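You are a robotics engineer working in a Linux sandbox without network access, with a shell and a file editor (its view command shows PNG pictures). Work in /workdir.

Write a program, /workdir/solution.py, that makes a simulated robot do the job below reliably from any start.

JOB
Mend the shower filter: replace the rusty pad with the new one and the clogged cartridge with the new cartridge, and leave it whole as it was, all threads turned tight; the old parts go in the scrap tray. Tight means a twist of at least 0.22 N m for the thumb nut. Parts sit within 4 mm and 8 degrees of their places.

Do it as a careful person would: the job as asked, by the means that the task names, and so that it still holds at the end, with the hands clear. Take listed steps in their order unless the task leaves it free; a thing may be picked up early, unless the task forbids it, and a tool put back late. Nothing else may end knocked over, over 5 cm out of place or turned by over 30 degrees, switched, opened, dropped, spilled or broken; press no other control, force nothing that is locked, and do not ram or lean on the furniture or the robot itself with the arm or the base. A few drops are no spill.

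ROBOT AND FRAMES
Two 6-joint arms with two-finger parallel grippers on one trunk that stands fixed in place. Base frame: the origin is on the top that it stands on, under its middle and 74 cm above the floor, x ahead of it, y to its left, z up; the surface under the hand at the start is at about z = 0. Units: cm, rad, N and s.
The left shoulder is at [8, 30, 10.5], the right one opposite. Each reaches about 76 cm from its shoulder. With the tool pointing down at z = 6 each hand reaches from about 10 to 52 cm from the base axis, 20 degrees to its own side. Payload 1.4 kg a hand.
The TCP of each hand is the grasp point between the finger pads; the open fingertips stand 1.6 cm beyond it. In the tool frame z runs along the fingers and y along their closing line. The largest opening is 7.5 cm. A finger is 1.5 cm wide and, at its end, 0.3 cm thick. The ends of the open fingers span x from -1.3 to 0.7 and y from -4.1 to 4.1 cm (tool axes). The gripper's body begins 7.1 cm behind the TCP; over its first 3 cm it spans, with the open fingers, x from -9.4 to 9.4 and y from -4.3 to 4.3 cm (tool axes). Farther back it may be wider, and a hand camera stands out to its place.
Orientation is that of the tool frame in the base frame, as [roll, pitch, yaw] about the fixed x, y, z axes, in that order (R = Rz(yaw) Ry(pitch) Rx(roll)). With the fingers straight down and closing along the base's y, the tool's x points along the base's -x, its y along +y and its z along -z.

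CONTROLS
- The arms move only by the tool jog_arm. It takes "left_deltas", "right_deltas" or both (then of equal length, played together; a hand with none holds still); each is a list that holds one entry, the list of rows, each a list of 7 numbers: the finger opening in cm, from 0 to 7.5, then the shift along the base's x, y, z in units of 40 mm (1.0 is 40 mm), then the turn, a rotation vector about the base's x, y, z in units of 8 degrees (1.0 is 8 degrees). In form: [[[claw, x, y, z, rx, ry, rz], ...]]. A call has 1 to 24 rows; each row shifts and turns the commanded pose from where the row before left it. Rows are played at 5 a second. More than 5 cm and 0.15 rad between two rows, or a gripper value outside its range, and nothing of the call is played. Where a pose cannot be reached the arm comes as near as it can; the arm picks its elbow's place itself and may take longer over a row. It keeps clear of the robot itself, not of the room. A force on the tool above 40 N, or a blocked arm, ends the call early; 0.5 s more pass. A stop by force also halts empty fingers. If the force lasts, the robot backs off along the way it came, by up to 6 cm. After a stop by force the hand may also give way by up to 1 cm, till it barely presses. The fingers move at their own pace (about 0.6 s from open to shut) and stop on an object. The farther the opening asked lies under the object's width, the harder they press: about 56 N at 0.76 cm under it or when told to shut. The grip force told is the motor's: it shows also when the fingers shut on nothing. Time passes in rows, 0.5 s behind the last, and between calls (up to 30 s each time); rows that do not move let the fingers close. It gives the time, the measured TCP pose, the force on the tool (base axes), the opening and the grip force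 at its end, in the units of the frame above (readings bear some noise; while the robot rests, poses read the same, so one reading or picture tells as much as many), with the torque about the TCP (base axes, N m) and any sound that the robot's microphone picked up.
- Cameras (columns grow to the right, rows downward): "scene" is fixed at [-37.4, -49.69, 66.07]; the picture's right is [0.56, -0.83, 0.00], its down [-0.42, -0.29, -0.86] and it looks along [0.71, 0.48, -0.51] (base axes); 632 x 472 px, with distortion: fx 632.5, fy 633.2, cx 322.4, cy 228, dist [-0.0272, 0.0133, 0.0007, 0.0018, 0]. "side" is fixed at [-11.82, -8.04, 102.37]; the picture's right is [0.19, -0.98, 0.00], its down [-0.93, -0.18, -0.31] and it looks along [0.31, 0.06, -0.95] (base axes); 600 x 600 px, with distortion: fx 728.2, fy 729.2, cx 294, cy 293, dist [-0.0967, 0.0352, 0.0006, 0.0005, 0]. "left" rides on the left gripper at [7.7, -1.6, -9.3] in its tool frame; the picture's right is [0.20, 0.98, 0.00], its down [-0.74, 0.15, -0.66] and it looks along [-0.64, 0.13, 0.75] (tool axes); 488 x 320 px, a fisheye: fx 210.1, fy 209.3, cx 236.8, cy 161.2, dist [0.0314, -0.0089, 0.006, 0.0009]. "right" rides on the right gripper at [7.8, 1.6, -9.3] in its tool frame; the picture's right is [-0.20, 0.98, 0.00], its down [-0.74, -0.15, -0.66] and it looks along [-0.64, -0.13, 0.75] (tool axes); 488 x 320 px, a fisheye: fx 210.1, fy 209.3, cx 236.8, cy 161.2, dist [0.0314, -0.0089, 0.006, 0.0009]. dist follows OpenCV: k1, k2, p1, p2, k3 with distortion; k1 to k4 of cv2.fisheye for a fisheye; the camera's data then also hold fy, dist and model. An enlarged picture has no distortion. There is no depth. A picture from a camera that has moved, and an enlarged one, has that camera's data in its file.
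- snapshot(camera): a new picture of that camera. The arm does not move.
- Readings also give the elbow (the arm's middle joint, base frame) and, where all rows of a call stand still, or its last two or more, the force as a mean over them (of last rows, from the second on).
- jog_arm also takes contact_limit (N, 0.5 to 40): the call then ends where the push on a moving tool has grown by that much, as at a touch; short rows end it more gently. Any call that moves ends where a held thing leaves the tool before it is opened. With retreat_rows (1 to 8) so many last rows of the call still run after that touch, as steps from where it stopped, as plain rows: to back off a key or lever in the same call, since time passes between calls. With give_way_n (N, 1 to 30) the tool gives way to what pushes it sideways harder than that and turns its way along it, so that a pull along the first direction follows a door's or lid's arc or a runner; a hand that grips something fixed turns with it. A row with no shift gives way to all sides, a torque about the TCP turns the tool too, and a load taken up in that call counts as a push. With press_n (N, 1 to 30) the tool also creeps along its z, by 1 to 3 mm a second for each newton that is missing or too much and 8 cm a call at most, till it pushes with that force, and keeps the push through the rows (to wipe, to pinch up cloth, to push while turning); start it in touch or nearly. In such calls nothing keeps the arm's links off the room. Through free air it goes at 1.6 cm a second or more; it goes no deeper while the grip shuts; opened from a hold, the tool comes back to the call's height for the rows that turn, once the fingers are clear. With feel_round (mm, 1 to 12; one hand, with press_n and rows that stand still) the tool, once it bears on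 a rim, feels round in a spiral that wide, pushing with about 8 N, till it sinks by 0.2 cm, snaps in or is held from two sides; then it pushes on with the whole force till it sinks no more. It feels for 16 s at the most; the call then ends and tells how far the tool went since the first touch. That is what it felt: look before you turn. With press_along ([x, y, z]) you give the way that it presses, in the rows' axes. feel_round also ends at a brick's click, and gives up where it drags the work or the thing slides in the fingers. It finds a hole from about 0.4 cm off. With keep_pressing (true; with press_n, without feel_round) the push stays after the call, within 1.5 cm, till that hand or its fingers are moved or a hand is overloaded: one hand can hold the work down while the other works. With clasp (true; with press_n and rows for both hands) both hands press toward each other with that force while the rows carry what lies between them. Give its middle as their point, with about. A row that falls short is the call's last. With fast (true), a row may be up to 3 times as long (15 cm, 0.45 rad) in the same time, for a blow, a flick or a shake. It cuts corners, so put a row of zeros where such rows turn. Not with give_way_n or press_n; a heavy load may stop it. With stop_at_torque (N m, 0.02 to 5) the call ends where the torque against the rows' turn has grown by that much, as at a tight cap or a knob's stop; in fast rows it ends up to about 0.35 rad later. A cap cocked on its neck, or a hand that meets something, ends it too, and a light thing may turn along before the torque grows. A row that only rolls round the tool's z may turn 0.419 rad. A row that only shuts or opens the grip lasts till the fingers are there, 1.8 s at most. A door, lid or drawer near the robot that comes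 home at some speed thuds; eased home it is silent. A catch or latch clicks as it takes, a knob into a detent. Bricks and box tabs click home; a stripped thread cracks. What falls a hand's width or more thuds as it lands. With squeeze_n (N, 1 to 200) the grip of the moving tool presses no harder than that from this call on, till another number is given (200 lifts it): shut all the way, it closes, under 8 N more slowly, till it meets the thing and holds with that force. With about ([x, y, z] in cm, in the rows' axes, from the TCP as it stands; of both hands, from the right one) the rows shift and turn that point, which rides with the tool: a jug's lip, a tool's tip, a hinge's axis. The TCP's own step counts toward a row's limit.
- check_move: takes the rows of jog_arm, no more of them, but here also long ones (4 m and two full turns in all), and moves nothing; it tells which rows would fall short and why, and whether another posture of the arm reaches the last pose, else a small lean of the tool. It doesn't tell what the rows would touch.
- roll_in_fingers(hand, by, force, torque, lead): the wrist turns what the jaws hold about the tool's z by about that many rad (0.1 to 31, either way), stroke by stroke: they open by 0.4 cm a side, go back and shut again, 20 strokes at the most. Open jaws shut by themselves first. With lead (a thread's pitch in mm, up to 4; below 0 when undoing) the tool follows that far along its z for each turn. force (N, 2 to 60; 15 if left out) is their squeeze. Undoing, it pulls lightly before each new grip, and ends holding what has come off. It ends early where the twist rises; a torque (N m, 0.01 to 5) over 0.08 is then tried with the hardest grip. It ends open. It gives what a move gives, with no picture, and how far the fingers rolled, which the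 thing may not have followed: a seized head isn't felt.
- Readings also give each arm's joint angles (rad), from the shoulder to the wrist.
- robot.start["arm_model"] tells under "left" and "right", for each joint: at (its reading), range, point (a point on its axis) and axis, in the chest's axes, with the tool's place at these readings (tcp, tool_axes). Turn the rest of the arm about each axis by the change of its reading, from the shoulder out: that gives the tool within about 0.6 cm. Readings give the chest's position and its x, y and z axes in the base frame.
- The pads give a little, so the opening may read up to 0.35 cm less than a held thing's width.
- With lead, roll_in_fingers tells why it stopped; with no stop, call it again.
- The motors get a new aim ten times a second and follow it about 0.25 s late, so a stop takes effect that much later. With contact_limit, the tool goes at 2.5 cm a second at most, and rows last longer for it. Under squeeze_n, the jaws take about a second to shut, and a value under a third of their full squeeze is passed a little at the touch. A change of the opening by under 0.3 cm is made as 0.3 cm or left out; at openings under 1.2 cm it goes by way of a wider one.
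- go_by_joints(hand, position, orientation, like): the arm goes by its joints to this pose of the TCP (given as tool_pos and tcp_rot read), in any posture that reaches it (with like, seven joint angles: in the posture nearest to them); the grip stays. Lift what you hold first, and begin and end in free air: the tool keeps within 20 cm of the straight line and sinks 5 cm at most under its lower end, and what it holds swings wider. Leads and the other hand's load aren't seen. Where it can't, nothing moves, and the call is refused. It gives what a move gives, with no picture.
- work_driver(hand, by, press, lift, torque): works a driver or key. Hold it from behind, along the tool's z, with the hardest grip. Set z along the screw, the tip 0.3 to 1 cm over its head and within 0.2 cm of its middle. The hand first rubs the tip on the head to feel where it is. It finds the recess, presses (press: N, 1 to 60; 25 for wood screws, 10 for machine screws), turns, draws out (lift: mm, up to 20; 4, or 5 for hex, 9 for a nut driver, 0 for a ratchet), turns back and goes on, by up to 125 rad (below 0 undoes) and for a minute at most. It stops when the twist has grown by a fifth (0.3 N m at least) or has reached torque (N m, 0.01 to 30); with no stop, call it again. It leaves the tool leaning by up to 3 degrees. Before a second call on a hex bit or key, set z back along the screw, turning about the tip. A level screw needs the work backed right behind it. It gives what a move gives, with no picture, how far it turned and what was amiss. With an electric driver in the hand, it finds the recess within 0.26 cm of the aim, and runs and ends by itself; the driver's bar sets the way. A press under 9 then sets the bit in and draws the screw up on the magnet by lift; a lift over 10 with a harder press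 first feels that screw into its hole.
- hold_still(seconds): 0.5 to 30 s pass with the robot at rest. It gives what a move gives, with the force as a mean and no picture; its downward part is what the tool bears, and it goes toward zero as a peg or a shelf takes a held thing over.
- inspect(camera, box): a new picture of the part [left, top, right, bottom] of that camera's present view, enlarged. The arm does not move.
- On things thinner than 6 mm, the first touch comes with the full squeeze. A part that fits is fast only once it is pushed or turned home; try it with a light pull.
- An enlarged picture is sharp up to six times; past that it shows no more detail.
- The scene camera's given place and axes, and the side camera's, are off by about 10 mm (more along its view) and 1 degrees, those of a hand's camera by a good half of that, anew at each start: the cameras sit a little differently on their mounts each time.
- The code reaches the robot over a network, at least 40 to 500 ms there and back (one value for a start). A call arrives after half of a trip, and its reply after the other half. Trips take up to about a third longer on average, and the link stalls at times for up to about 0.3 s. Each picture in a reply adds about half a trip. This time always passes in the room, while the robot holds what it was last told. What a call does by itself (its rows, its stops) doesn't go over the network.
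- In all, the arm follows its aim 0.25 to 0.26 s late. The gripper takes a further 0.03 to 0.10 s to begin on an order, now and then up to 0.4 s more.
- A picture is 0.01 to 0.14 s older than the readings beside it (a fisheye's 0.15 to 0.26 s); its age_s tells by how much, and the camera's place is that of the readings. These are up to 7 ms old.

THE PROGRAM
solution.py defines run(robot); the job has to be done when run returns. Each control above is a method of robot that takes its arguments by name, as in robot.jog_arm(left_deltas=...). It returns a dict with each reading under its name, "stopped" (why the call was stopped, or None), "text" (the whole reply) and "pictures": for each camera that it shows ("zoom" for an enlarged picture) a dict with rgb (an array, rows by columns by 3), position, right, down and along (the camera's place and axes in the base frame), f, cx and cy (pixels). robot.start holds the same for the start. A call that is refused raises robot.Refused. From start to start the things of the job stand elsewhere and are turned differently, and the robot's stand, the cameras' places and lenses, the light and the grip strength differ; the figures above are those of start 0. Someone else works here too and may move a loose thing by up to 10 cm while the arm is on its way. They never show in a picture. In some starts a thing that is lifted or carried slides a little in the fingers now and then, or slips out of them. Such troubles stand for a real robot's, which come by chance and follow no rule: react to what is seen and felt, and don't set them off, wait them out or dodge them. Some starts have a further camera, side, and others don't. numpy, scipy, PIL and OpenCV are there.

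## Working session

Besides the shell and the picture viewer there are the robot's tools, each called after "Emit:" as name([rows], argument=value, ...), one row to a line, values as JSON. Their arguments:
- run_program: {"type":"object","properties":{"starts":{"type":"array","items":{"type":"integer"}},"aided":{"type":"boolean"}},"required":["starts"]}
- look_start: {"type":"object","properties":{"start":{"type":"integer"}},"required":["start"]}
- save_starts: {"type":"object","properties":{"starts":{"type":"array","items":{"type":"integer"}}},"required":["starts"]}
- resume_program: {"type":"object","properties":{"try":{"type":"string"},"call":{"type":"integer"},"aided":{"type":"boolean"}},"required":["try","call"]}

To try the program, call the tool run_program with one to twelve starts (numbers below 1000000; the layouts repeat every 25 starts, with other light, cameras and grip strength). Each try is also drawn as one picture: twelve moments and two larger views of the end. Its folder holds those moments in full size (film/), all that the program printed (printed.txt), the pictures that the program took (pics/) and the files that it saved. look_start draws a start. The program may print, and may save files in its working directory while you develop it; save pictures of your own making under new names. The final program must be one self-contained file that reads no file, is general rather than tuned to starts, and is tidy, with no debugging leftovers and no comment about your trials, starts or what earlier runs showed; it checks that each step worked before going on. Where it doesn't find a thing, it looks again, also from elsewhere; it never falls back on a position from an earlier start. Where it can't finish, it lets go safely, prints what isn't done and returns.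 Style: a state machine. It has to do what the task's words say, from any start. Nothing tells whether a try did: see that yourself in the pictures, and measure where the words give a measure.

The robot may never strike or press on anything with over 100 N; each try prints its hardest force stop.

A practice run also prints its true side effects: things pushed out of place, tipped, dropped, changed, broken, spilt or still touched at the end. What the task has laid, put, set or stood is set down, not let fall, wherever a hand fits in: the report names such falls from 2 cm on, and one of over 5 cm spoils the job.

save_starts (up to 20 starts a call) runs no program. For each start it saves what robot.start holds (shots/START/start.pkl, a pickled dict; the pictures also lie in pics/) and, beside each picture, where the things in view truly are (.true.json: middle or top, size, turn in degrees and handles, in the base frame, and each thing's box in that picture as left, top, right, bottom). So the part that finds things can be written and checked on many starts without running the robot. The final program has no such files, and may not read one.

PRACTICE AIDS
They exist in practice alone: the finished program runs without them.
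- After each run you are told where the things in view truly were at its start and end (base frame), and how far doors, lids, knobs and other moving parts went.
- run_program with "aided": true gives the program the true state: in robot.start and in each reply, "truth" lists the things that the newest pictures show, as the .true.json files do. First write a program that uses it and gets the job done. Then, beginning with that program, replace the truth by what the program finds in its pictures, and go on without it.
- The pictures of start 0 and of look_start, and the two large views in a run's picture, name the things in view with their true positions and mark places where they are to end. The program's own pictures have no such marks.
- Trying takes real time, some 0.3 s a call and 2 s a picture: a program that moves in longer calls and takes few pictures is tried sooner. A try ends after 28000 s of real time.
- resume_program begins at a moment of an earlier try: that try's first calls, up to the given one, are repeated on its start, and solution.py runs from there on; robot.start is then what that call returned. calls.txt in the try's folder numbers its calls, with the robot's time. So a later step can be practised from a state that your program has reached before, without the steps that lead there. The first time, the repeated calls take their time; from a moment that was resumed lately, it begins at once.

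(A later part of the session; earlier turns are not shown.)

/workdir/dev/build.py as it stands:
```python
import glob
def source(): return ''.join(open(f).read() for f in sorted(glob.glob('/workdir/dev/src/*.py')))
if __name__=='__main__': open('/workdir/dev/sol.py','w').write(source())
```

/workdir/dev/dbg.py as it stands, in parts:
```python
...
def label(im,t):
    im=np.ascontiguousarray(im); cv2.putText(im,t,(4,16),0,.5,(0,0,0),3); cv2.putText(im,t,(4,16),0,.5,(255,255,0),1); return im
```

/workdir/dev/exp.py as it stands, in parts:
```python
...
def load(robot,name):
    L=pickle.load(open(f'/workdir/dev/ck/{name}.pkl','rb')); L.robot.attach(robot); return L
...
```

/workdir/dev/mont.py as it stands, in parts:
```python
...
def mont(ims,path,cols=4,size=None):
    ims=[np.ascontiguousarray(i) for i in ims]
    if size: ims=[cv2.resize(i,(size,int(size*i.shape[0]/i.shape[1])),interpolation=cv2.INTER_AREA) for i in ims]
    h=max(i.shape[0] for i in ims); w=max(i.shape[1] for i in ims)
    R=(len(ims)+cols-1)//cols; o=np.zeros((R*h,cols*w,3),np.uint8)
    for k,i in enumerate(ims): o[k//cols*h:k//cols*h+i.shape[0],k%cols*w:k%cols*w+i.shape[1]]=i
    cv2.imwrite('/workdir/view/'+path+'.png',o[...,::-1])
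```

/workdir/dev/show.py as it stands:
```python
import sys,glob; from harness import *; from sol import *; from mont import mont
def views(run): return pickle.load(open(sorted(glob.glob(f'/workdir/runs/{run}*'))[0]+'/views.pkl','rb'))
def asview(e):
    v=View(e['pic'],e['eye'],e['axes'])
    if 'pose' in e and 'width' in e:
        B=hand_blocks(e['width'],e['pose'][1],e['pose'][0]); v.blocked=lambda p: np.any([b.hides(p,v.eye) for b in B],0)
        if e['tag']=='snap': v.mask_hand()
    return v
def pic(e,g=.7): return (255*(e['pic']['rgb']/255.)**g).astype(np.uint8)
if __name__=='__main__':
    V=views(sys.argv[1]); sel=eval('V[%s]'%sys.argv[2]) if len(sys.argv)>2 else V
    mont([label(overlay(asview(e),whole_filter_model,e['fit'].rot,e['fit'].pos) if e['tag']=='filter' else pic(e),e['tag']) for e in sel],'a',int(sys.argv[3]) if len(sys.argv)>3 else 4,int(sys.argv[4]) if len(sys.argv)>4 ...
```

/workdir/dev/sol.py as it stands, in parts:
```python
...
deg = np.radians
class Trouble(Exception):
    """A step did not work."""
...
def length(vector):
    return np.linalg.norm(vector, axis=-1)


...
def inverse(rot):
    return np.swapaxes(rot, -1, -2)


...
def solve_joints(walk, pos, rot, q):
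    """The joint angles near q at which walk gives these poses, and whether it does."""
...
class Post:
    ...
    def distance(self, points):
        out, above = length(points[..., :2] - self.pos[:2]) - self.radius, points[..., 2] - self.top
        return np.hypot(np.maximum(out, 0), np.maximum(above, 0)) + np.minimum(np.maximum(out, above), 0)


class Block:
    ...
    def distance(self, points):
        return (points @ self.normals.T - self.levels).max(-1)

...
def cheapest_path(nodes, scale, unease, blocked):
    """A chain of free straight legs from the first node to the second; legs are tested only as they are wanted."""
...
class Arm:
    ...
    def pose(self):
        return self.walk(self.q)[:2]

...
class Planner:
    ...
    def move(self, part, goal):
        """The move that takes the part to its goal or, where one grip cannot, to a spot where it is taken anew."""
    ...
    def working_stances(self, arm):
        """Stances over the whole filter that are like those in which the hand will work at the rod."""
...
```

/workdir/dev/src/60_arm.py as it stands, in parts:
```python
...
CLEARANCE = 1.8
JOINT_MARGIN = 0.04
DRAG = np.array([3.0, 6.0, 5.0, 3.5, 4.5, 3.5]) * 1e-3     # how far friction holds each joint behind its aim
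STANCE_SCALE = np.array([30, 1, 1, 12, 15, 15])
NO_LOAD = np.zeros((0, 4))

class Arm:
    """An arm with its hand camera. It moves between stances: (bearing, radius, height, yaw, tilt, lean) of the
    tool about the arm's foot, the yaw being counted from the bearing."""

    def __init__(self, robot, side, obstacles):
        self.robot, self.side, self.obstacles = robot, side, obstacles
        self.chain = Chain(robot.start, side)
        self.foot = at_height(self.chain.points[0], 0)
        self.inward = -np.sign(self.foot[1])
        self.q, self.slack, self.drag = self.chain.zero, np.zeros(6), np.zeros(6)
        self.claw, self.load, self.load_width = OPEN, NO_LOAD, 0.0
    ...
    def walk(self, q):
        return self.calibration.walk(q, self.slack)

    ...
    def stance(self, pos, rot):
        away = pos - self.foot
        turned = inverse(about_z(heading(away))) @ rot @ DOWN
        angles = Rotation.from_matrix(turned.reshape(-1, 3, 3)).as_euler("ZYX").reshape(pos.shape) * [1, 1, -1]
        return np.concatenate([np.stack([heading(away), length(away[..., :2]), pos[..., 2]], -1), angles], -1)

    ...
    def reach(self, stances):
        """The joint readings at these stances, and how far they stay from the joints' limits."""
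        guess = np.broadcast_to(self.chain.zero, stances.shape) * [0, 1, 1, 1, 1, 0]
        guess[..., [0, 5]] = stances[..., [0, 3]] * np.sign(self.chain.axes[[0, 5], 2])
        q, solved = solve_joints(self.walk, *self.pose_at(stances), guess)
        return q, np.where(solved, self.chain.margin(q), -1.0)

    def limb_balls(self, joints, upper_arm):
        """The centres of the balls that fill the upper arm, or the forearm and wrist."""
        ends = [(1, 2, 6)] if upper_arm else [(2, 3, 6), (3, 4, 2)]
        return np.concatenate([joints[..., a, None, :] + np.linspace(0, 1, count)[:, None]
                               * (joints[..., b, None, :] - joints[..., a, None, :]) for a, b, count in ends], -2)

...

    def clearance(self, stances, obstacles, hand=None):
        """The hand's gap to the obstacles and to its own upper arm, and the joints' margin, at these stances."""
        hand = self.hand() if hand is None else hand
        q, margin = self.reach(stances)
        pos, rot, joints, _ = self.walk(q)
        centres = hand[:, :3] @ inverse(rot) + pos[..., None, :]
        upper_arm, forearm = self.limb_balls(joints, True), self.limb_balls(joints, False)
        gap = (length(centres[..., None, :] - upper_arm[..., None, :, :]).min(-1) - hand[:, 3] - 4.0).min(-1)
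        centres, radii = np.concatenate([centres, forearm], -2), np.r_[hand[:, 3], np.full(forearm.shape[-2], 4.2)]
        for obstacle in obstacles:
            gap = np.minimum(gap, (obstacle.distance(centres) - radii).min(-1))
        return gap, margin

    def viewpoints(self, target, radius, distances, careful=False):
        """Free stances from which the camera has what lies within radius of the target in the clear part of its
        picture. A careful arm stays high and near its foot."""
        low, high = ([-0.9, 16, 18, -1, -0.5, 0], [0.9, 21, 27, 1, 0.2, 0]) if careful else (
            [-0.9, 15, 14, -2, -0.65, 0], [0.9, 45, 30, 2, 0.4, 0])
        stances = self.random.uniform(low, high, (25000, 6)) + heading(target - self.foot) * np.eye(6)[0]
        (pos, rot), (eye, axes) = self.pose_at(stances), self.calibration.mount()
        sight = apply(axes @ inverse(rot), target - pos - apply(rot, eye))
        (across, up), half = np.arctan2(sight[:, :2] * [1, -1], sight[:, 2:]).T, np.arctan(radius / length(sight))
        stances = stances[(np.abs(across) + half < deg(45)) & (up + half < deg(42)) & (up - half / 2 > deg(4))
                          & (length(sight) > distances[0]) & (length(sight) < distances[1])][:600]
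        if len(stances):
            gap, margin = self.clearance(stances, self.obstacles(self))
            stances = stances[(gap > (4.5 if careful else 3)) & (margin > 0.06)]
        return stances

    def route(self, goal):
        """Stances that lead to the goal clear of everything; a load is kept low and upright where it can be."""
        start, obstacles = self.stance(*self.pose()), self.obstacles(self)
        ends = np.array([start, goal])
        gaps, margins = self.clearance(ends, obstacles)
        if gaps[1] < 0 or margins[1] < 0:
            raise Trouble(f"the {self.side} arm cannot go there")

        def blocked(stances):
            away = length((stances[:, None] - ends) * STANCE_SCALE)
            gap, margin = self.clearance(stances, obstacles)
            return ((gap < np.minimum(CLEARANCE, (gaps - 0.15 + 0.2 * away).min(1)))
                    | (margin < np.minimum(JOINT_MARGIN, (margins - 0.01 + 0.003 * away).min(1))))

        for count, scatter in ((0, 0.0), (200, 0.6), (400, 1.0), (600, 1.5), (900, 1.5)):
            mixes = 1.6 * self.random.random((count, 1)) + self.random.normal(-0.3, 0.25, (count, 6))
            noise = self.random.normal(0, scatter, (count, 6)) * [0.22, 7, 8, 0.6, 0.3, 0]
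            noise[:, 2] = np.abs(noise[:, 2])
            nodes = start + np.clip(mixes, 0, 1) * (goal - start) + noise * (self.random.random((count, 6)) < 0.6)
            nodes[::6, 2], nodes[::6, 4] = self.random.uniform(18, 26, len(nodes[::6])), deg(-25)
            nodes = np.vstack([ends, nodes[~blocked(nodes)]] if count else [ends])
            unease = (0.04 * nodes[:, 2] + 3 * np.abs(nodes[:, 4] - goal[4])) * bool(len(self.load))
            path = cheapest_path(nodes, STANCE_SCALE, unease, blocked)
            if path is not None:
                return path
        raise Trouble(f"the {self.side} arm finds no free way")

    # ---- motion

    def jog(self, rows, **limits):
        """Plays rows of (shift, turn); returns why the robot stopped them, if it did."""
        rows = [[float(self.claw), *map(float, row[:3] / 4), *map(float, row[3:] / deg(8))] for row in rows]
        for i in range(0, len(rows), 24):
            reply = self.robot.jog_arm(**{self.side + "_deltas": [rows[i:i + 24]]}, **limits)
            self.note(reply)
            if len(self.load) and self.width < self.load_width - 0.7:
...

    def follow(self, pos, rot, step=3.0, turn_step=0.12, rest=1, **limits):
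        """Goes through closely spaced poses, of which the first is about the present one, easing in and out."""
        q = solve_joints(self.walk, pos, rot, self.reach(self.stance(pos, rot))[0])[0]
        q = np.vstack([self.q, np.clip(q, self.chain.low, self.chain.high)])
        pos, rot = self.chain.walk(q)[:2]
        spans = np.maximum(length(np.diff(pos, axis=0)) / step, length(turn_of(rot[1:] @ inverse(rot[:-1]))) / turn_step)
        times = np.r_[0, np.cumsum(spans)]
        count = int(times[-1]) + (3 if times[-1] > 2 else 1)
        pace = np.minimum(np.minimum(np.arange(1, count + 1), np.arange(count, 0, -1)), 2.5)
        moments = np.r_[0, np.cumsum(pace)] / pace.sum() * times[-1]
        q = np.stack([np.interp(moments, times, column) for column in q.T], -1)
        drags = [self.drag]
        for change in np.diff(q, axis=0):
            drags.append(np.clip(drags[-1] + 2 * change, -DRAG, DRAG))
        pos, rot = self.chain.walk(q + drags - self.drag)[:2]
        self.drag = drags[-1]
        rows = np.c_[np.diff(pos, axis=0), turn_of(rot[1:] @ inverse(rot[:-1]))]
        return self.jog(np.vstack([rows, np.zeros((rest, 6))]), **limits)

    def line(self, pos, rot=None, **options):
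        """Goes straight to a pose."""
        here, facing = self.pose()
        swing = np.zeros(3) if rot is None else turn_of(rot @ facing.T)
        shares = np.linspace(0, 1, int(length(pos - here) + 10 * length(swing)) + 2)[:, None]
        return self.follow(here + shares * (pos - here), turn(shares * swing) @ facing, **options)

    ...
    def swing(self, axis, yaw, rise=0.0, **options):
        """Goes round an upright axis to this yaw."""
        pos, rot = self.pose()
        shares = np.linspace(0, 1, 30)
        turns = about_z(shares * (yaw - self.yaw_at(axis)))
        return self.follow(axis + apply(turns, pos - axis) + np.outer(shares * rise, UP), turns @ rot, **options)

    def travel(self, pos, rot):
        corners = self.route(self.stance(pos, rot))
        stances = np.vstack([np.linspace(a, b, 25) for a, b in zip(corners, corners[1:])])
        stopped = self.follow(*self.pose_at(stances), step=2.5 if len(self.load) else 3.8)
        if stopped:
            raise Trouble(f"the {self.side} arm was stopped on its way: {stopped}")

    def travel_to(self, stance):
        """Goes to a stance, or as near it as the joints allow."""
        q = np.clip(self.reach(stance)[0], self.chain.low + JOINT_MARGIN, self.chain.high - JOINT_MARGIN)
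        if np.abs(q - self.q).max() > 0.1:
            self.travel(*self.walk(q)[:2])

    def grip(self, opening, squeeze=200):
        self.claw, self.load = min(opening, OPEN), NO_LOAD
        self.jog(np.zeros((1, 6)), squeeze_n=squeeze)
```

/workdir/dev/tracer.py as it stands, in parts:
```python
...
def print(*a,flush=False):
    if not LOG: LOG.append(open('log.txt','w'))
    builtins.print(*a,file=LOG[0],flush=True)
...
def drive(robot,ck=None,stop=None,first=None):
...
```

```bash
cd /workdir/dev && python3 - <<'E'
p='src/60_arm.py'; s=open(p).read()
a=s.index("    def clearance(self, stances"); b=s.index("    def viewpoints(")
s=s[:a]+'''    def gap(self, q, obstacles, hand=None):
        """The gap of hand and forearm to the obstacles, and of the hand to its own upper arm."""
        hand = self.hand() if hand is None else hand
        pos, rot, joints, _ = self.walk(q)
        centres = hand[:, :3] @ inverse(rot) + pos[..., None, :]
        upper_arm, forearm = self.limb_balls(joints, True), self.limb_balls(joints, False)
        gap = (length(centres[..., None, :] - upper_arm[..., None, :, :]).min(-1) - hand[:, 3] - 4.0).min(-1)
        centres, radii = np.concatenate([centres, forearm], -2), np.r_[hand[:, 3], np.full(forearm.shape[-2], 4.2)]
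        for obstacle in obstacles:
            gap = np.minimum(gap, (obstacle.distance(centres) - radii).min(-1))
        return gap

    def clearance(self, stances, obstacles, hand=None):
        """The gap and the joints' margin at these stances."""
        q, margin = self.reach(stances)
        return self.gap(q, obstacles, hand), margin

'''+s[b:]
a=s.index("    def route(self"); b=s.index("    # ---- motion")
s=s[:a]+'''    def posture(self, stances):
        """The joint readings at these stances, or as near them as the joints allow."""
        return np.clip(self.reach(stances)[0], self.chain.low + JOINT_MARGIN, self.chain.high - JOINT_MARGIN)

    def route(self, goal):
        """Postures that lead to the goal's clear of everything; a load is kept low and upright where it can be."""
        ends, obstacles = np.array([self.q, goal]), self.obstacles(self)
        gaps, (first, last) = self.gap(ends, obstacles), self.stance(*self.walk(ends)[:2])
        if gaps[1] < 0:
            raise Trouble(f"the {self.side} arm cannot go there")

        def blocked(q):
            away = length((q[:, None] - ends) * LEVERS)
            return self.gap(q, obstacles) < np.minimum(CLEARANCE, (gaps - 0.15 + 0.15 * away).min(1))

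        for count, scatter in ((0, 0.0), (200, 0.6), (400, 1.0), (600, 1.5), (900, 1.5)):
            nodes = ends
            if count:
                mixes = 1.6 * self.random.random((count, 1)) + self.random.normal(-0.3, 0.25, (count, 6))
                noise = self.random.normal(0, scatter, (count, 6)) * [0.22, 7, 8, 0.6, 0.3, 0]
                noise[:, 2] = np.abs(noise[:, 2])
                stances = first + np.clip(mixes, 0, 1) * (last - first) + noise * (self.random.random((count, 6)) < 0.6)
                stances[::6, 2], stances[::6, 4] = self.random.uniform(18, 26, len(stances[::6])), deg(-25)
                postures = self.posture(stances)
                nodes = np.vstack([ends, postures[~blocked(postures)]])
            stances = self.stance(*self.walk(nodes)[:2])
            unease = (0.04 * stances[:, 2] + length(stances[:, 4:] - last[4:])) * bool(len(self.load))
            path = cheapest_path(nodes, LEVERS, unease, blocked)
            if path is not None:
                return path
        raise Trouble(f"the {self.side} arm finds no free way")

'''+s[b:]
a=s.index("    def follow(self"); b=s.index("        pos, rot = self.chain.walk(q)[:2]\n        spans")
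s=s[:a]+'''    def follow(self, q, step=3.0, turn_step=0.12, rest=1, **limits):
        """Goes through closely spaced postures, of which the first is about the present one, easing in and out."""
        q = np.vstack([self.q, np.clip(q, self.chain.low, self.chain.high)])
'''+s[b:]
s=s.replace('''    def line(self, pos, rot=None, **options):''','''    def trace(self, pos, rot, **options):
        """Goes through closely spaced poses."""
        return self.follow(solve_joints(self.walk, pos, rot, self.reach(self.stance(pos, rot))[0])[0], **options)

    def line(self, pos, rot=None, **options):''')
s=s.replace("return self.follow(here + shares","return self.trace(here + shares").replace("return self.follow(axis + apply","return self.trace(axis + apply")
a=s.index("    def travel(self"); b=s.index("    def grip(self")
s=s[:a]+'''    def travel(self, pos, rot):
        self.travel_to(self.stance(pos, rot), 0.0)

    def travel_to(self, stance, near_enough=0.1):
        goal = self.posture(stance)
        if np.abs(goal - self.q).max() > near_enough:
            corners = self.route(goal)
            postures = np.vstack([np.linspace(a, b, 25) for a, b in zip(corners, corners[1:])])
            stopped = self.follow(postures, step=2.5 if len(self.load) else 3.8)
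            if stopped:
                raise Trouble(f"the {self.side} arm was stopped on its way: {stopped}")

'''+s[b:]
s=s.replace("JOINT_MARGIN = 0.04\n","JOINT_MARGIN = 0.02\n")
s=s.replace("NO_LOAD =","LEVERS = np.array([35, 35, 30, 18, 14, 10])               # about how far each joint moves the hand for one rad\nNO_LOAD =")
s=s.replace("""    \"\"\"An arm with its hand camera. It moves between stances: (bearing, radius, height, yaw, tilt, lean) of the
    tool about the arm's foot, the yaw being counted from the bearing.\"\"\"""","""    \"\"\"An arm with its hand camera. A posture is its six joint readings; a stance is the (bearing, radius, height,
    yaw, tilt, lean) of its tool about its foot, the yaw being counted from the bearing.\"\"\"""")
open(p,'w').write(s)
E
python3 build.py; cat > r1.py <<'E'
from show import *
J,name=pickle.load(open(glob.glob('/workdir/runs/024*/ck_0064_recover.pkl')[0],'rb'))
b=J.bench; arm=b.arms[1]
for s in J.planner.working_stances(arm):
    t0=time.time(); p=arm.route(arm.posture(s)); print(time.time()-t0); print(p); arm.q=p[-1]
E
python3 r1.py
cat > ../solution.py <<'E'
import sys,glob; sys.path.insert(0,'/workdir/dev')
import tracer
def run(robot): tracer.drive(robot,ck='/workdir/runs/024_start0/ck_0035_refine.pkl')
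E
```

```text
0.004269123077392578
[[ 1.01 -0.1   1.54  1.18  1.59 -0.02]
 [ 1.08 -0.05  1.49  1.26  1.83  0.53]]
0.004269838333129883
[[ 1.08 -0.05  1.49  1.26  1.83  0.53]
 [ 0.95 -0.05  1.49  1.25  1.36 -0.56]]
0.0036318302154541016
[[ 0.95 -0.05  1.49  1.25  1.36 -0.56]
 [ 1.02 -0.09  1.53  1.18  1.59 -0.01]]
0.004813671112060547
[[ 1.02 -0.09  1.53  1.18  1.59 -0.01]
 [ 0.68 -0.02  1.57  1.45  1.25  1.75]]
0.007019758224487305
[[ 0.68 -0.02  1.57  1.45  1.25  1.75]
 [ 1.35 -0.02  1.57  1.45  1.93 -1.8 ]]
```

Emit:
resume_program(try="024_start0", call=35, aided=true)

```text
start 0: the program ran to its end; ended at 672 s after 355 calls; force stops 0; side effects: sf pad is still touched; picture: runs/025_start0/film.png
truly, at the start (base frame, cm): new pad middle [16.3, -15.0, 1.0], turned -114.0 degrees; new cartridge middle [31.5, -27.7, 3.0], turned -142.0 degrees; spreader disc middle [23.5, -5.0, 12.6], turned -90.0 degrees; filter bell middle [23.5, -5.0, 9.1], turned -90.0 degrees; sealing ring middle [23.5, -5.0, 14.6], turned -90.0 degrees; thumb nut middle [23.5, -5.0, 16.0], turned -90.0 degrees; rusty pad middle [23.5, -5.0, 5.0], turned -90.0 degrees; clogged cartridge middle [23.5, -5.0, 9.0], turned -90.0 degrees; scrap tray top [26.6, 14.3, 0.4], turned -93.0 degrees; scrap tray middle [26.6, 14.3, 1.5], turned -93.0 degrees; leaflet middle [49.4, 1.1, 13.3], turned -93.0 degrees
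truly, at the end (base frame, cm): new pad middle [23.5, -5.0, 5.0], turned 13.0 degrees; new cartridge middle [31.5, -27.7, 3.0], turned -142.0 degrees; spreader disc middle [33.0, 31.4, 0.6], turned -22.0 degrees; filter bell middle [44.8, -38.9, 5.1], turned -160.0 degrees; sealing ring middle [9.2, 14.5, 0.5], turned -63.0 degrees; thumb nut middle [23.3, -39.1, 0.9], turned 142.0 degrees; rusty pad middle [22.9, 15.4, 1.4], turned -168.0 degrees; clogged cartridge middle [29.6, 14.8, 3.4], turned -29.0 degrees; scrap tray top [26.6, 14.3, 0.4], turned -93.0 degrees; scrap tray middle [26.6, 14.3, 1.5], turned -93.0 degrees; leaflet middle [49.4, 1.1, 13.3], turned -93.0 degrees
!! 390 thread: the new pad does not reach its seat
!! 390 Not done.
end: calls 390 t 672.0 real 774 cpu 13 setbacks 1
```

```bash
cd /workdir/runs/025_start0 && cat log.txt | cut -c1-330 | grep -v '^   sight'
```

```text
[35 t58 real0 cpu0] refine
[71 t123 real66 cpu5] take thumb nut right rod>table [ 22.  -38.5   0. ] tilt 25
[73 t131 real72 cpu5] unscrew
   swings 106/0.05/-0.01 105/0.00/-0.02 107/0.01/0.02 105/-0.01/-0.03 105/-0.03/-0.02 106/0.03/0.00 106/-0.05/-0.02 106/0.02/-0.03 106/-0.04/-0.05 106/0.01/-0.03 106/0.00/0.02 105/0.01/-0.01 106/-0.04/0.02 105/-0.03/0.01 105/0.01/-0.05 105/-0.01/-0.02 106/0.03/-0.01 105/-0.06/0.00 105/0.01/0.02 106/-0.06/0.01 105/0.58/0.00 -60/0
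[214 t414 real447 cpu6] lift
[215 t415 real448 cpu6] set_down
   hand r thumb nut v17 0.91/64 shift [-0.26  0.09  0.16] turn [ 0.18 -1.17] w 3.48  | true [ 23.8 -38.6   4.3] tilt 2 err [-1.53  0.65  0.21]
   touch True base [ 21.8  -38.53   0.29] F [-0.6  0.4  3.9]
   look r thumb nut v18 0.85/71 at [ 21.66 -38.55   0.17] moved [-0.14 -0.02 -0.12]  | true [ 23.3 -39.1   0.9] tilt 0 err [-1.64  0.55  0.17]
[225 t427 real466 cpu7] take sealing ring left rod>table [ 8. 14.  0.] tilt 25
[232 t442 real480 cpu7] lift
[233 t444 real482 cpu7] set_down
   hand l sealing ring v19 0.82/61 shift [ 0.23 -0.05  0.17] turn [-0.49  0.9 ] w 2.52  | true [ 9.2 14.   2.9] tilt 1 err [-1.08 -0.28  0.7 ]
   touch True base [ 8.01 14.03  0.79] F [-2.3  2.4  8.2]
   look l sealing ring v20 0.89/72 at [ 8.01 14.22  0.65] moved [-0.    0.19 -0.14]  | true [ 9.2 14.5  0.5] tilt 0 err [-1.19 -0.28  0.6 ]
[242 t454 real496 cpu8] take filter bell right rod>table [ 43.  -38.5   0. ] tilt 30
[251 t471 real511 cpu8] lift
[255 t478 real523 cpu8] set_down
   hand r filter bell v21 0.81/69 shift [0.23 0.05 0.09] turn [-0.01 -0.47] w 5.67  | true [ 44.6 -38.2  12.8] tilt 1 err [-1.43  0.24 -0.11]
   touch True base [ 43.38 -38.71  -0.14] F [-0.6  0.4  3.6]
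   look r filter bell v22 0.71/69 at [ 43.15 -38.68  -0.33] moved [-0.23  0.02 -0.19]  | true [ 44.8 -38.9   5.1] tilt 0 err [-1.65  0.22 -0.33]
[269 t494 real550 cpu9] take spreader disc left rod>table [32.5 31.5  0. ] tilt 25
[276 t509 real563 cpu9] lift
[278 t512 real567 cpu9] set_down
   hand l spreader disc v23 0.88/65 shift [ 0.17 -0.06  0.29] turn [-0.48  0.59] w 4.42  | true [32.8 31.3  3.8] tilt 1 err [-0.55  0.13  0.24]
   touch True base [32.58 31.48  0.31] F [-2.  -0.1  4.6]
   look l spreader disc v24 0.90/72 at [32.39 31.43  0.24] moved [-0.2  -0.05 -0.07]  | true [33.  31.4  0.6] tilt 0 err [-0.61  0.03  0.24]
[289 t525 real585 cpu9] take clogged cartridge left rod>tray [28.79 14.74  0.4 ] tilt 25
[294 t536 real594 cpu9] lift
[297 t541 real602 cpu9] set_down
   hand l clogged cartridge v25 0.85/87 shift [ 0.31 -0.05  0.3 ] turn [ 0.18 -1.42] w 4.34  | true [29.7 14.5  8. ] tilt 1 err [-0.87  0.08  0.18]
   touch True base [28.97 14.74  0.68] F [ 0.5 -0.2  3.2]
   look l clogged cartridge v26 0.89/95 at [28.69 14.92  0.55] moved [-0.28  0.18 -0.12]  | true [29.6 14.9  3.4] tilt 0 err [-0.91  0.02  0.15]
[308 t554 real621 cpu11] take rusty pad left rod>table [22. 42.  0.] tilt -20
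[314 t566 real632 cpu11] lift
[318 t573 real642 cpu11] set_down
   hand l rusty pad v27 0.97/62 shift [-0.41 -0.03  0.19] turn [ 1.33 -0.1 ] w 3.38  | true [22.1 41.5  5.1] tilt 0 err [-0.54 -0.02  0.21]
   touch True base [22.02 42.18  0.2 ] F [1.  0.3 2.8]
   look l rusty pad v28 0.96/68 at [21.92 42.04  0.17] moved [-0.11 -0.14 -0.03]  | true [22.7 41.9  1. ] tilt 0 err [-0.78  0.14  0.17]
[330 t588 real665 cpu12] take rusty pad left table>tray [22.41 15.15  0.4 ] tilt 25
   look l rusty pad v29 0.99/71 at [22.24 42.31  0.39] moved [0.33 0.27 0.22]  | true [22.7 41.9  1. ] tilt 0 err [-0.46  0.41  0.39]
   look l rusty pad v30 1.00/70 at [22.39 42.3   0.43] moved [ 0.15 -0.02  0.05]  | true [22.7 41.9  1. ] tilt 0 err [-0.31  0.4   0.43]
[339 t599 real675 cpu12] lift
[340 t601 real678 cpu12] set_down
   hand l rusty pad v31 0.94/63 shift [ 0.15 -0.02  0.01] turn [ 1.05 -0.7 ] w 3.41  | true [23.  15.5  5.7] tilt 2 err [-0.66 -0.13  0.25]
   touch True base [22.31 15.16  0.78] F [-1.3  0.9  6.4]
   look l rusty pad v32 0.88/72 at [22.03 15.29  0.74] moved [-0.28  0.13 -0.03]  | true [22.9 15.4  1.4] tilt 0 err [-0.87 -0.11  0.34]
[351 t614 real698 cpu12] take new pad right table>rod [22.38 -4.43  4.  ] tilt -20
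   look r new pad v33 0.94/64 at [ 15.07 -14.08   0.39] moved [0.27 0.66 0.28]  | true [ 16.3 -15.    1. ] tilt 0 err [-1.23  0.92  0.39]
   look r new pad v34 0.95/64 at [ 15.   -14.06   0.35] moved [-0.07  0.02 -0.04]  | true [ 16.3 -15.    1. ] tilt 0 err [-1.3   0.94  0.35]
[365 t637 real719 cpu12] lift
[367 t639 real723 cpu12] thread
   hand r new pad v35 0.92/59 shift [-0.58  0.04  0.  ] turn [-1.05  1.84] w 3.22  | true [19.2 -6.6 18.6] tilt 2 err [-1.01  0.74  0.14]
   sink -1.52 did [-0.03 -0.03 -1.67] base-rod [ 0.05  0.1  15.3 ] F [1.24 0.7  0.86]
   sink -3.00 did [-0.27  0.14 -0.67] base-rod [-0.16  0.44 14.67] F [ 0.9 -5.2 12.2]
   sink -3.00 did [ 0.01  0.1  -3.68] base-rod [-0.2   0.52 10.99] F [ 0.  -2.3  6.3]
   sink -3.00 did [ 0.04  0.06 -3.55] base-rod [-0.2   0.53  7.43] F [-0.9  0.7  1.5]
   sink -2.13 did [-0.02  0.   -2.19] base-rod [-0.24  0.52  5.24] F [-1.7  0.4  3.5]
   touch True base [22.06 -3.81  2.86] F [-1.1 -2.9  5.5]
!! 390 thread: the new pad does not reach its seat
[390 t672 real774 cpu13] recover
[390 t672 real774 cpu13] give_up
!! 390 Not done.
end: calls 390 t 672.0 real 774 cpu 13 setbacks 1
```

View /workdir/runs/025_start0/film.png

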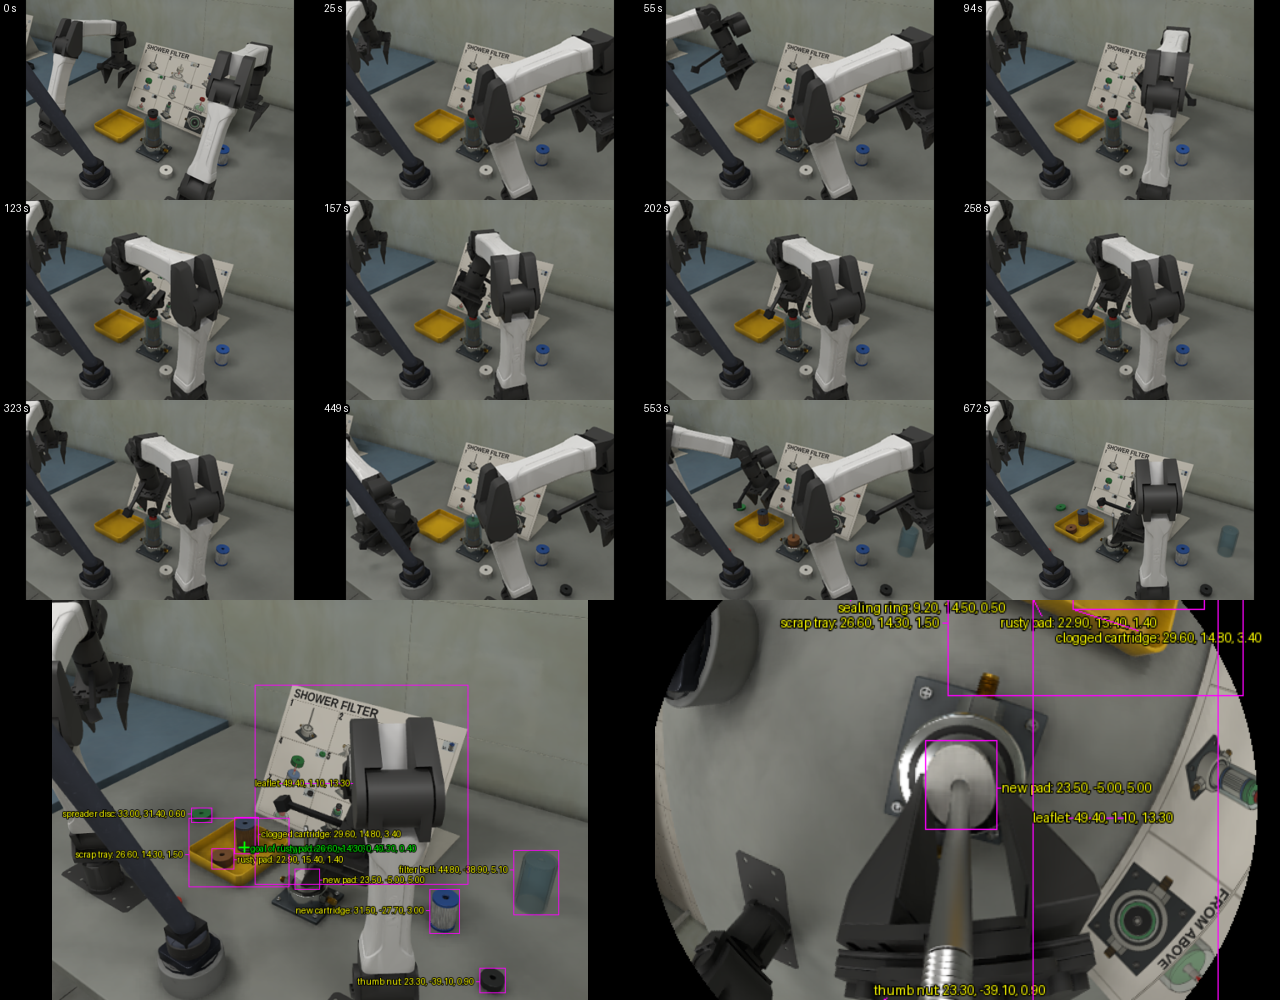

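```bash
cd /workdir/runs/025_start0; ls pics | wc -l; sed -n '75,92p' calls.txt | cut -c1-200; cd /workdir/dev; python3 - <<'E'
import pickle,numpy as np
L=pickle.load(open('/workdir/runs/025_start0/calls.pkl','rb'))
t=None
for n,name,k,r in L[38:60]:
    rows=[v for kk,v in k.items() if 'deltas' in kk]
    print(n,name,len(rows[0][0]) if rows else '',None if t is None else round(r['t']-t,2),r['right_tool_pos'],r['right_width'],r['right_force']); t=r['t']
print(r['text'])
E
```

```text
74
75 132.8 s jog_arm
76 135.3 s jog_arm
77 136.1 s jog_arm
78 137.0 s jog_arm
79 138.3 s jog_arm
80 142.9 s jog_arm
81 143.8 s jog_arm
82 144.8 s jog_arm
83 149.1 s jog_arm
84 149.9 s jog_arm
85 151.1 s jog_arm
86 155.8 s jog_arm
87 156.6 s jog_arm
88 157.4 s jog_arm
89 161.7 s jog_arm
90 162.5 s jog_arm
91 163.9 s jog_arm
92 168.6 s jog_arm
74 jog_arm 2 None [22.92, -3.65, 18.57] 5.3 [0.6, 1.1, 1.1]
75 jog_arm 1 0.8 [23.02, -3.73, 18.67] 4.81 [0.3, 0.6, -0.5]
76 jog_arm 9 2.5 [22.43, -3.34, 18.34] 4.81 [-0.4, -1.8, -1.7]
77 jog_arm 1 0.8 [22.56, -3.09, 18.48] 4.81 [0.1, -1.0, -1.1]
78 jog_arm 1 0.9 [22.45, -3.11, 18.66] 4.81 [1.3, 1.7, 0.8]
79 jog_arm 1 1.3 [22.49, -3.21, 18.71] 3.43 [0.9, 2.4, 0.6]
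80 jog_arm 20 4.6 [23.73, -3.68, 18.47] 3.41 [-2.7, 0.7, -3.3]
81 jog_arm 1 0.9 [23.73, -3.68, 18.47] 3.41 [-0.6, 1.6, 1.3]
82 jog_arm 1 1.0 [23.68, -3.56, 18.47] 4.81 [0.3, 1.6, -0.2]
83 jog_arm 18 4.3 [22.65, -3.38, 18.72] 4.81 [0.6, -0.3, -1.3]
84 jog_arm 1 0.8 [22.4, -3.14, 18.55] 4.81 [0.5, -0.4, -0.8]
85 jog_arm 1 1.2 [22.39, -3.18, 18.54] 3.51 [0.2, -2.8, 0.3]
86 jog_arm 20 4.7 [23.74, -3.74, 18.34] 3.51 [0.0, -0.2, -3.6]
87 jog_arm 1 0.8 [23.72, -3.74, 18.36] 3.51 [2.3, 3.0, 2.8]
88 jog_arm 1 0.8 [23.69, -3.7, 18.37] 4.81 [1.3, 0.7, 0.5]
89 jog_arm 18 4.3 [22.54, -3.35, 18.49] 4.81 [-0.3, -0.9, -1.1]
90 jog_arm 1 0.8 [22.49, -3.18, 18.6] 4.81 [-0.3, -0.4, -0.6]
91 jog_arm 1 1.4 [22.53, -3.28, 18.62] 3.43 [0.3, -0.3, -0.8]
92 jog_arm 20 4.7 [23.73, -3.66, 18.4] 3.43 [-3.3, -1.7, -4.0]
93 jog_arm 1 0.8 [23.71, -3.65, 18.41] 3.43 [1.1, 1.7, 0.6]
94 jog_arm 1 1.1 [23.67, -3.55, 18.46] 4.84 [0.5, 0.7, 0.3]
95 jog_arm 18 4.2 [22.57, -3.39, 18.8] 4.84 [-0.8, -1.2, -0.8]
t: 174.7
left_tool_pos: [22.12, 43.65, 24.93]
left_tcp_rot: [-3.114, 0.462, -2.456]
left_force: [0.8, 0.9, 0.8]
left_torque: [0.02, -0.02, -0.04]
left_width: 7.49
left_gripper_force: 0.0
left_joint angles: [-0.731, -0.354, 0.0, 1.618, 1.417, 1.522, -0.04]
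left_elbow: [0.72, 25.2, 35.3]
right_tool_pos: [22.57, -3.39, 18.8]
right_tcp_rot: [3.089, 0.503, -2.943]
right_force: [-0.8, -1.2, -0.8]
right_torque: [-0.01, 0.01, 0.03]
right_width: 4.84
right_gripper_force: 0.0
right_joint angles: [1.1, -0.049, 0.0, 1.641, 1.182, 1.922, 0.82]
right_elbow: [6.32, -29.4, 36.9]
right joints allow a turn about the tool's z of: [1.222, -3.142]
chest position: [0.01, -0.0, 10.49]
chest axes: [[1.0, 0.0, 0.0], [0.0, 1.0, 0.0], [0.0, 0.0, 1.0]]
```

```bash
cd /workdir && cat > solution.py <<'E'
import time, os
import numpy as np
def run(robot):
    t0=time.time(); print('start',t0%10000, os.uname().nodename, os.cpu_count())
    for i in range(6): r=robot.jog_arm(left_deltas=[[[7.5,0,0,0,0,0,0]]])
    t1=time.time(); print('6 short',t1-t0,r['t'],list(r.get('pictures',{})))
    for i in range(2): r=robot.jog_arm(left_deltas=[[[7.5,0,0,0.1*(-1)**i,0,0,0]]*24])
    t2=time.time(); print('2 long',t2-t1,r['t'])
    for i in range(2): robot.inspect(camera='left',box=[200,100,280,180])
    print('2 zoom',time.time()-t2,'end',time.time()%10000)
E
(for i in 1 2 3 4 5 6; do sleep 5; top -bn1 | sed -n '8,10p'; done > /tmp/top.txt 2>&1 &) ; hostname
```

```text
bash: hostname: command not found
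```

Emit:
run_program(starts=[0,1])

```text
start 0: the program ran to its end; ended at 14 s after 10 calls; force stops 0; side effects: none; picture: runs/026_start0/film.png
truly, at the start (base frame, cm): new pad middle [16.3, -15.0, 1.0], turned -114.0 degrees; new cartridge middle [31.5, -27.7, 3.0], turned -142.0 degrees; spreader disc middle [23.5, -5.0, 12.6], turned -90.0 degrees; filter bell middle [23.5, -5.0, 9.1], turned -90.0 degrees; sealing ring middle [23.5, -5.0, 14.6], turned -90.0 degrees; thumb nut middle [23.5, -5.0, 16.0], turned -90.0 degrees; rusty pad middle [23.5, -5.0, 5.0], turned -90.0 degrees; clogged cartridge middle [23.5, -5.0, 9.0], turned -90.0 degrees; scrap tray top [26.6, 14.3, 0.4], turned -93.0 degrees; scrap tray middle [26.6, 14.3, 1.5], turned -93.0 degrees; leaflet middle [49.4, 1.1, 13.3], turned -93.0 degrees
truly, at the end (base frame, cm): new pad middle [16.3, -15.0, 1.0], turned -114.0 degrees; new cartridge middle [31.5, -27.7, 3.0], turned -142.0 degrees; spreader disc middle [23.5, -5.0, 12.6], turned -90.0 degrees; filter bell middle [23.5, -5.0, 9.1], turned -90.0 degrees; sealing ring middle [23.5, -5.0, 14.6], turned -90.0 degrees; thumb nut middle [23.5, -5.0, 16.0], turned -90.0 degrees; rusty pad middle [23.5, -5.0, 5.0], turned -90.0 degrees; clogged cartridge middle [23.5, -5.0, 9.0], turned -90.0 degrees; scrap tray top [26.6, 14.3, 0.4], turned -93.0 degrees; scrap tray middle [26.6, 14.3, 1.5], turned -93.0 degrees; leaflet middle [49.4, 1.1, 13.3], turned -93.0 degrees
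start 1075.7348039150238 vm 2
6 short 4.048620700836182 5.0 []
2 long 6.511876583099365 13.5
2 zoom 1.4385700225830078 end 1087.7338726520538

start 1: the program ran to its end; ended at 13 s after 10 calls; force stops 0; side effects: none; picture: runs/026_start1/film.png
truly, at the start (base frame, cm): new pad middle [38.8, -12.2, 1.0], turned -55.0 degrees; new cartridge middle [35.5, -29.9, 3.0], turned 179.0 degrees; spreader disc middle [28.5, -15.0, 12.6], turned -90.0 degrees; filter bell middle [28.5, -15.0, 9.1], turned -90.0 degrees; sealing ring middle [28.5, -15.0, 14.6], turned -90.0 degrees; thumb nut middle [28.5, -15.0, 16.0], turned -90.0 degrees; rusty pad middle [28.5, -15.0, 5.0], turned -90.0 degrees; clogged cartridge middle [28.5, -15.0, 9.0], turned -90.0 degrees; scrap tray top [27.9, 14.4, 0.4], turned -75.0 degrees; scrap tray middle [27.9, 14.4, 1.5], turned -75.0 degrees; leaflet middle [58.5, -5.7, 13.3], turned -78.0 degrees
truly, at the end (base frame, cm): new pad middle [38.8, -12.2, 1.0], turned -55.0 degrees; new cartridge middle [35.5, -29.9, 3.0], turned 179.0 degrees; spreader disc middle [28.5, -15.0, 12.6], turned -90.0 degrees; filter bell middle [28.5, -15.0, 9.1], turned -90.0 degrees; sealing ring middle [28.5, -15.0, 14.6], turned -90.0 degrees; thumb nut middle [28.5, -15.0, 16.0], turned -90.0 degrees; rusty pad middle [28.5, -15.0, 5.0], turned -90.0 degrees; clogged cartridge middle [28.5, -15.0, 9.0], turned -90.0 degrees; scrap tray top [27.9, 14.4, 0.4], turned -75.0 degrees; scrap tray middle [27.9, 14.4, 1.5], turned -75.0 degrees; leaflet middle [58.5, -5.7, 13.3], turned -78.0 degrees
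start 1076.0176742076874 vm 2
6 short 3.832427978515625 4.8 []
2 long 6.137418270111084 12.5
2 zoom 1.3758444786071777 end 1087.3633666038513
```

Emit:
run_program(starts=[2], aided=true)

```text
start 2: the program ran to its end; ended at 17 s after 10 calls; force stops 0; side effects: none; picture: runs/027_start2/film.png
truly, at the start (base frame, cm): new pad middle [36.0, -1.6, 1.0], turned -17.0 degrees; new cartridge middle [23.3, -2.0, 3.0], turned 151.0 degrees; spreader disc middle [28.5, 10.0, 12.6], turned -90.0 degrees; filter bell middle [28.5, 10.0, 9.1], turned -90.0 degrees; sealing ring middle [28.5, 10.0, 14.6], turned -90.0 degrees; thumb nut middle [28.5, 10.0, 16.0], turned -90.0 degrees; rusty pad middle [28.5, 10.0, 5.0], turned -90.0 degrees; clogged cartridge middle [28.5, 10.0, 9.0], turned -90.0 degrees; scrap tray top [24.5, 36.6, 0.4], turned -63.0 degrees; scrap tray middle [24.5, 36.6, 1.5], turned -63.0 degrees; leaflet middle [60.2, 12.4, 13.3], turned -97.0 degrees
truly, at the end (base frame, cm): new pad middle [36.0, -1.6, 1.0], turned -17.0 degrees; new cartridge middle [23.3, -2.0, 3.0], turned 151.0 degrees; spreader disc middle [28.5, 10.0, 12.6], turned -90.0 degrees; filter bell middle [28.5, 10.0, 9.1], turned -90.0 degrees; sealing ring middle [28.5, 10.0, 14.6], turned -90.0 degrees; thumb nut middle [28.5, 10.0, 16.0], turned -90.0 degrees; rusty pad middle [28.5, 10.0, 5.0], turned -90.0 degrees; clogged cartridge middle [28.5, 10.0, 9.0], turned -90.0 degrees; scrap tray top [24.5, 36.6, 0.4], turned -63.0 degrees; scrap tray middle [24.5, 36.6, 1.5], turned -63.0 degrees; leaflet middle [60.2, 12.4, 13.3], turned -97.0 degrees
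start 1109.6224694252014 vm 2
6 short 4.8117804527282715 7.0 []
2 long 6.134888648986816 15.4
2 zoom 2.7318992614746094 end 1123.3010394573212
```

```bash
cat /tmp/top.txt | cut -c1-100
```

```text
  444 root      20   0   24004  18312   5556 S   5.0   0.4   2:00.43 python3.13
    1 root      10 -10   65936  13728   9952 S   0.0   0.3   1:27.90 process_a+
    2 root      20   0       0      0      0 S   0.0   0.0   0:00.00 kthreadd
    1 root      10 -10   65420  13408   9952 S   0.0   0.3   1:27.91 process_a+
    2 root      20   0       0      0      0 S   0.0   0.0   0:00.00 kthreadd
    3 root      20   0       0      0      0 S   0.0   0.0   0:00.00 pool_work+
    1 root      10 -10   65420  13408   9952 S   0.0   0.3   1:27.91 process_a+
    2 root      20   0       0      0      0 S   0.0   0.0   0:00.00 kthreadd
    3 root      20   0       0      0      0 S   0.0   0.0   0:00.00 pool_work+
  444 root      20   0   24004  18312   5556 S   5.0   0.4   2:00.53 python3.13
    1 root      10 -10   65420  13408   9952 S   0.0   0.3   1:27.93 process_a+
    2 root      20   0       0      0      0 S   0.0   0.0   0:00.00 kthreadd
    1 root      10 -10   65420  13408   9952 S   0.0   0.3   1:27.94 process_a+
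    2 root      20   0       0      0      0 S   0.0   0.0   0:00.00 kthreadd
    3 root      20   0       0      0      0 S   0.0   0.0   0:00.00 pool_work+
    1 root      10 -10   65420  13408   9952 S   0.0   0.3   1:27.94 process_a+
    2 root      20   0       0      0      0 S   0.0   0.0   0:00.00 kthreadd
    3 root      20   0       0      0      0 S   0.0   0.0   0:00.00 pool_work+
```

```bash
cd /workdir/dev; cat > r2.py <<'E'
from show import *
L=pickle.load(open('/workdir/runs/025_start0/calls.pkl','rb'))
for n,name,k,r in L:
    if n<360 or 'right_tool_pos' not in r: continue
    rows=[v for kk,v in k.items() if 'deltas' in kk]
    print(n,name,len(rows[0][0]) if rows else '',np.sum(rows[0][0],0)[1:4]*4,r['right_tool_pos'],r['right_width'],r['right_force'],r['right_gripper_force'])
J,name=pickle.load(open('/workdir/runs/025_start0/ck_0390_recover.pkl','rb'))
p,R=J.move.arm.pose(); print(p,p+R@[.5,0,1.63],p+R@[-.77,0,1.6])
V=views('025'); ims=[]
for k in (27,31,33,34,35):
    e=V[k]; m=rusty_pad_model if 'rusty' in e['tag'] else new_pad_model
    ims.append(label(pic(e),e['tag']))
mont(ims,'a',3,420)
E
python3 r2.py
```

```text
361 jog_arm 1 [ 0.   -0.14 -1.18] [14.65, -12.38, 4.46] 5.98 [-2.1, 0.6, 18.8] 0.1
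362 jog_arm 1 [ 0.01 -0.18 -1.46] [14.64, -12.37, 4.39] 5.98 [-0.6, 0.6, 18.9] 0.1
363 jog_arm 1 [ 0.   -0.19 -1.41] [14.64, -12.37, 4.39] 5.98 [-1.1, 1.3, 19.2] 0.0
364 jog_arm 1 [ 0.   -0.19 -1.4 ] [14.64, -12.36, 4.39] 5.98 [-1.2, 1.9, 19.7] 0.1
365 jog_arm 1 [0. 0. 0.] [14.7, -13.3, 4.14] 3.56 [-0.5, -3.1, 18.3] 9.9
366 jog_arm 3 [-0.01  0.17  3.37] [14.66, -12.61, 5.99] 3.25 [-0.6, -0.3, -0.3] 7.2
367 jog_arm 2 [ 0.  -0.   1.3] [14.66, -12.56, 7.28] 3.22 [-0.2, -0.6, -1.2] 5.9
368 jog_arm 24 [0.57 2.41 9.64] [15.42, -9.94, 17.15] 3.22 [0.1, 1.1, 0.9] 5.9
369 jog_arm 15 [3.92 4.24 4.48] [19.33, -5.74, 21.6] 3.22 [1.0, 0.5, -0.2] 5.9
371 jog_arm 3 [ 4.43  1.51 -0.5 ] [23.31, -4.1, 21.27] 3.22 [-0.8, 0.0, 0.0] 5.8
372 jog_arm 2 [ 0.08 -0.3  -0.7 ] [23.59, -4.29, 20.96] 3.22 [-0.8, 0.5, 0.2] 6.2
373 jog_arm 1 [-0.18  0.04 -0.24] [23.47, -4.3, 20.45] 3.22 [1.2, -0.7, -0.2] 6.2
374 jog_arm 1 [-0.08  0.06  0.59] [23.37, -4.33, 20.47] 3.22 [-1.2, -0.2, -0.6] 6.0
375 jog_arm 1 [0.04 0.31 0.44] [23.52, -4.2, 20.76] 3.22 [0.6, 0.5, -1.7] 6.1
376 jog_arm 1 [-0.21 -0.08 -0.17] [23.41, -4.29, 20.9] 3.22 [-0.4, -0.7, 0.1] 5.8
377 jog_arm 1 [ 0.15  0.19 -0.35] [23.53, -4.11, 20.98] 3.22 [0.1, -0.1, 1.0] 6.1
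378 jog_arm 8 [-0.12 -0.1  -1.38] [23.48, -4.17, 19.22] 3.22 [0.5, -0.1, 0.7] 6.2
379 jog_arm 6 [ 0.02  0.01 -3.01] [23.25, -4.08, 18.61] 3.2 [0.9, -5.2, 12.2] 9.8
380 jog_arm 6 [ 0.01  0.01 -3.01] [23.21, -3.92, 14.85] 3.33 [0.0, -2.3, 6.3] 10.6
381 jog_arm 6 [ 0.02  0.01 -3.35] [23.18, -3.8, 11.26] 3.33 [-0.9, 0.7, 1.5] 9.6
382 jog_arm 3 [ 0.    0.   -2.13] [23.15, -3.79, 9.06] 3.33 [-1.7, 0.4, 3.5] 9.2
383 jog_arm 1 [ 0.   0.  -0.6] [23.15, -3.75, 8.41] 3.33 [-0.2, -0.2, 2.7] 9.3
384 jog_arm 1 [ 0.   0.  -0.3] [23.15, -3.75, 7.97] 3.33 [-0.5, 0.0, 3.0] 9.2
385 jog_arm 1 [-0.   0.  -0.3] [23.17, -3.73, 7.7] 3.33 [-0.8, 0.0, 1.2] 9.4
386 jog_arm 1 [-0.   0.  -0.3] [23.17, -3.73, 7.35] 3.33 [-1.0, 0.7, 1.6] 9.2
387 jog_arm 1 [-0.   0.  -0.3] [23.2, -3.74, 6.98] 3.33 [-0.7, 0.9, 1.5] 9.2
388 jog_arm 1 [-0.   0.  -0.3] [23.19, -3.72, 6.85] 3.3 [-1.0, -0.4, 3.1] 8.4
389 jog_arm 1 [-0.   0.  -0.3] [23.21, -3.75, 6.8] 3.33 [-0.3, -2.1, 6.8] 8.9
390 jog_arm 1 [-0.   0.  -0.3] [23.14, -3.73, 6.68] 3.33 [-1.1, -2.9, 5.5] 9.0
[22.29 -4.5   6.13] [21.84 -3.56  4.79] [22.39 -4.62  4.37]
```

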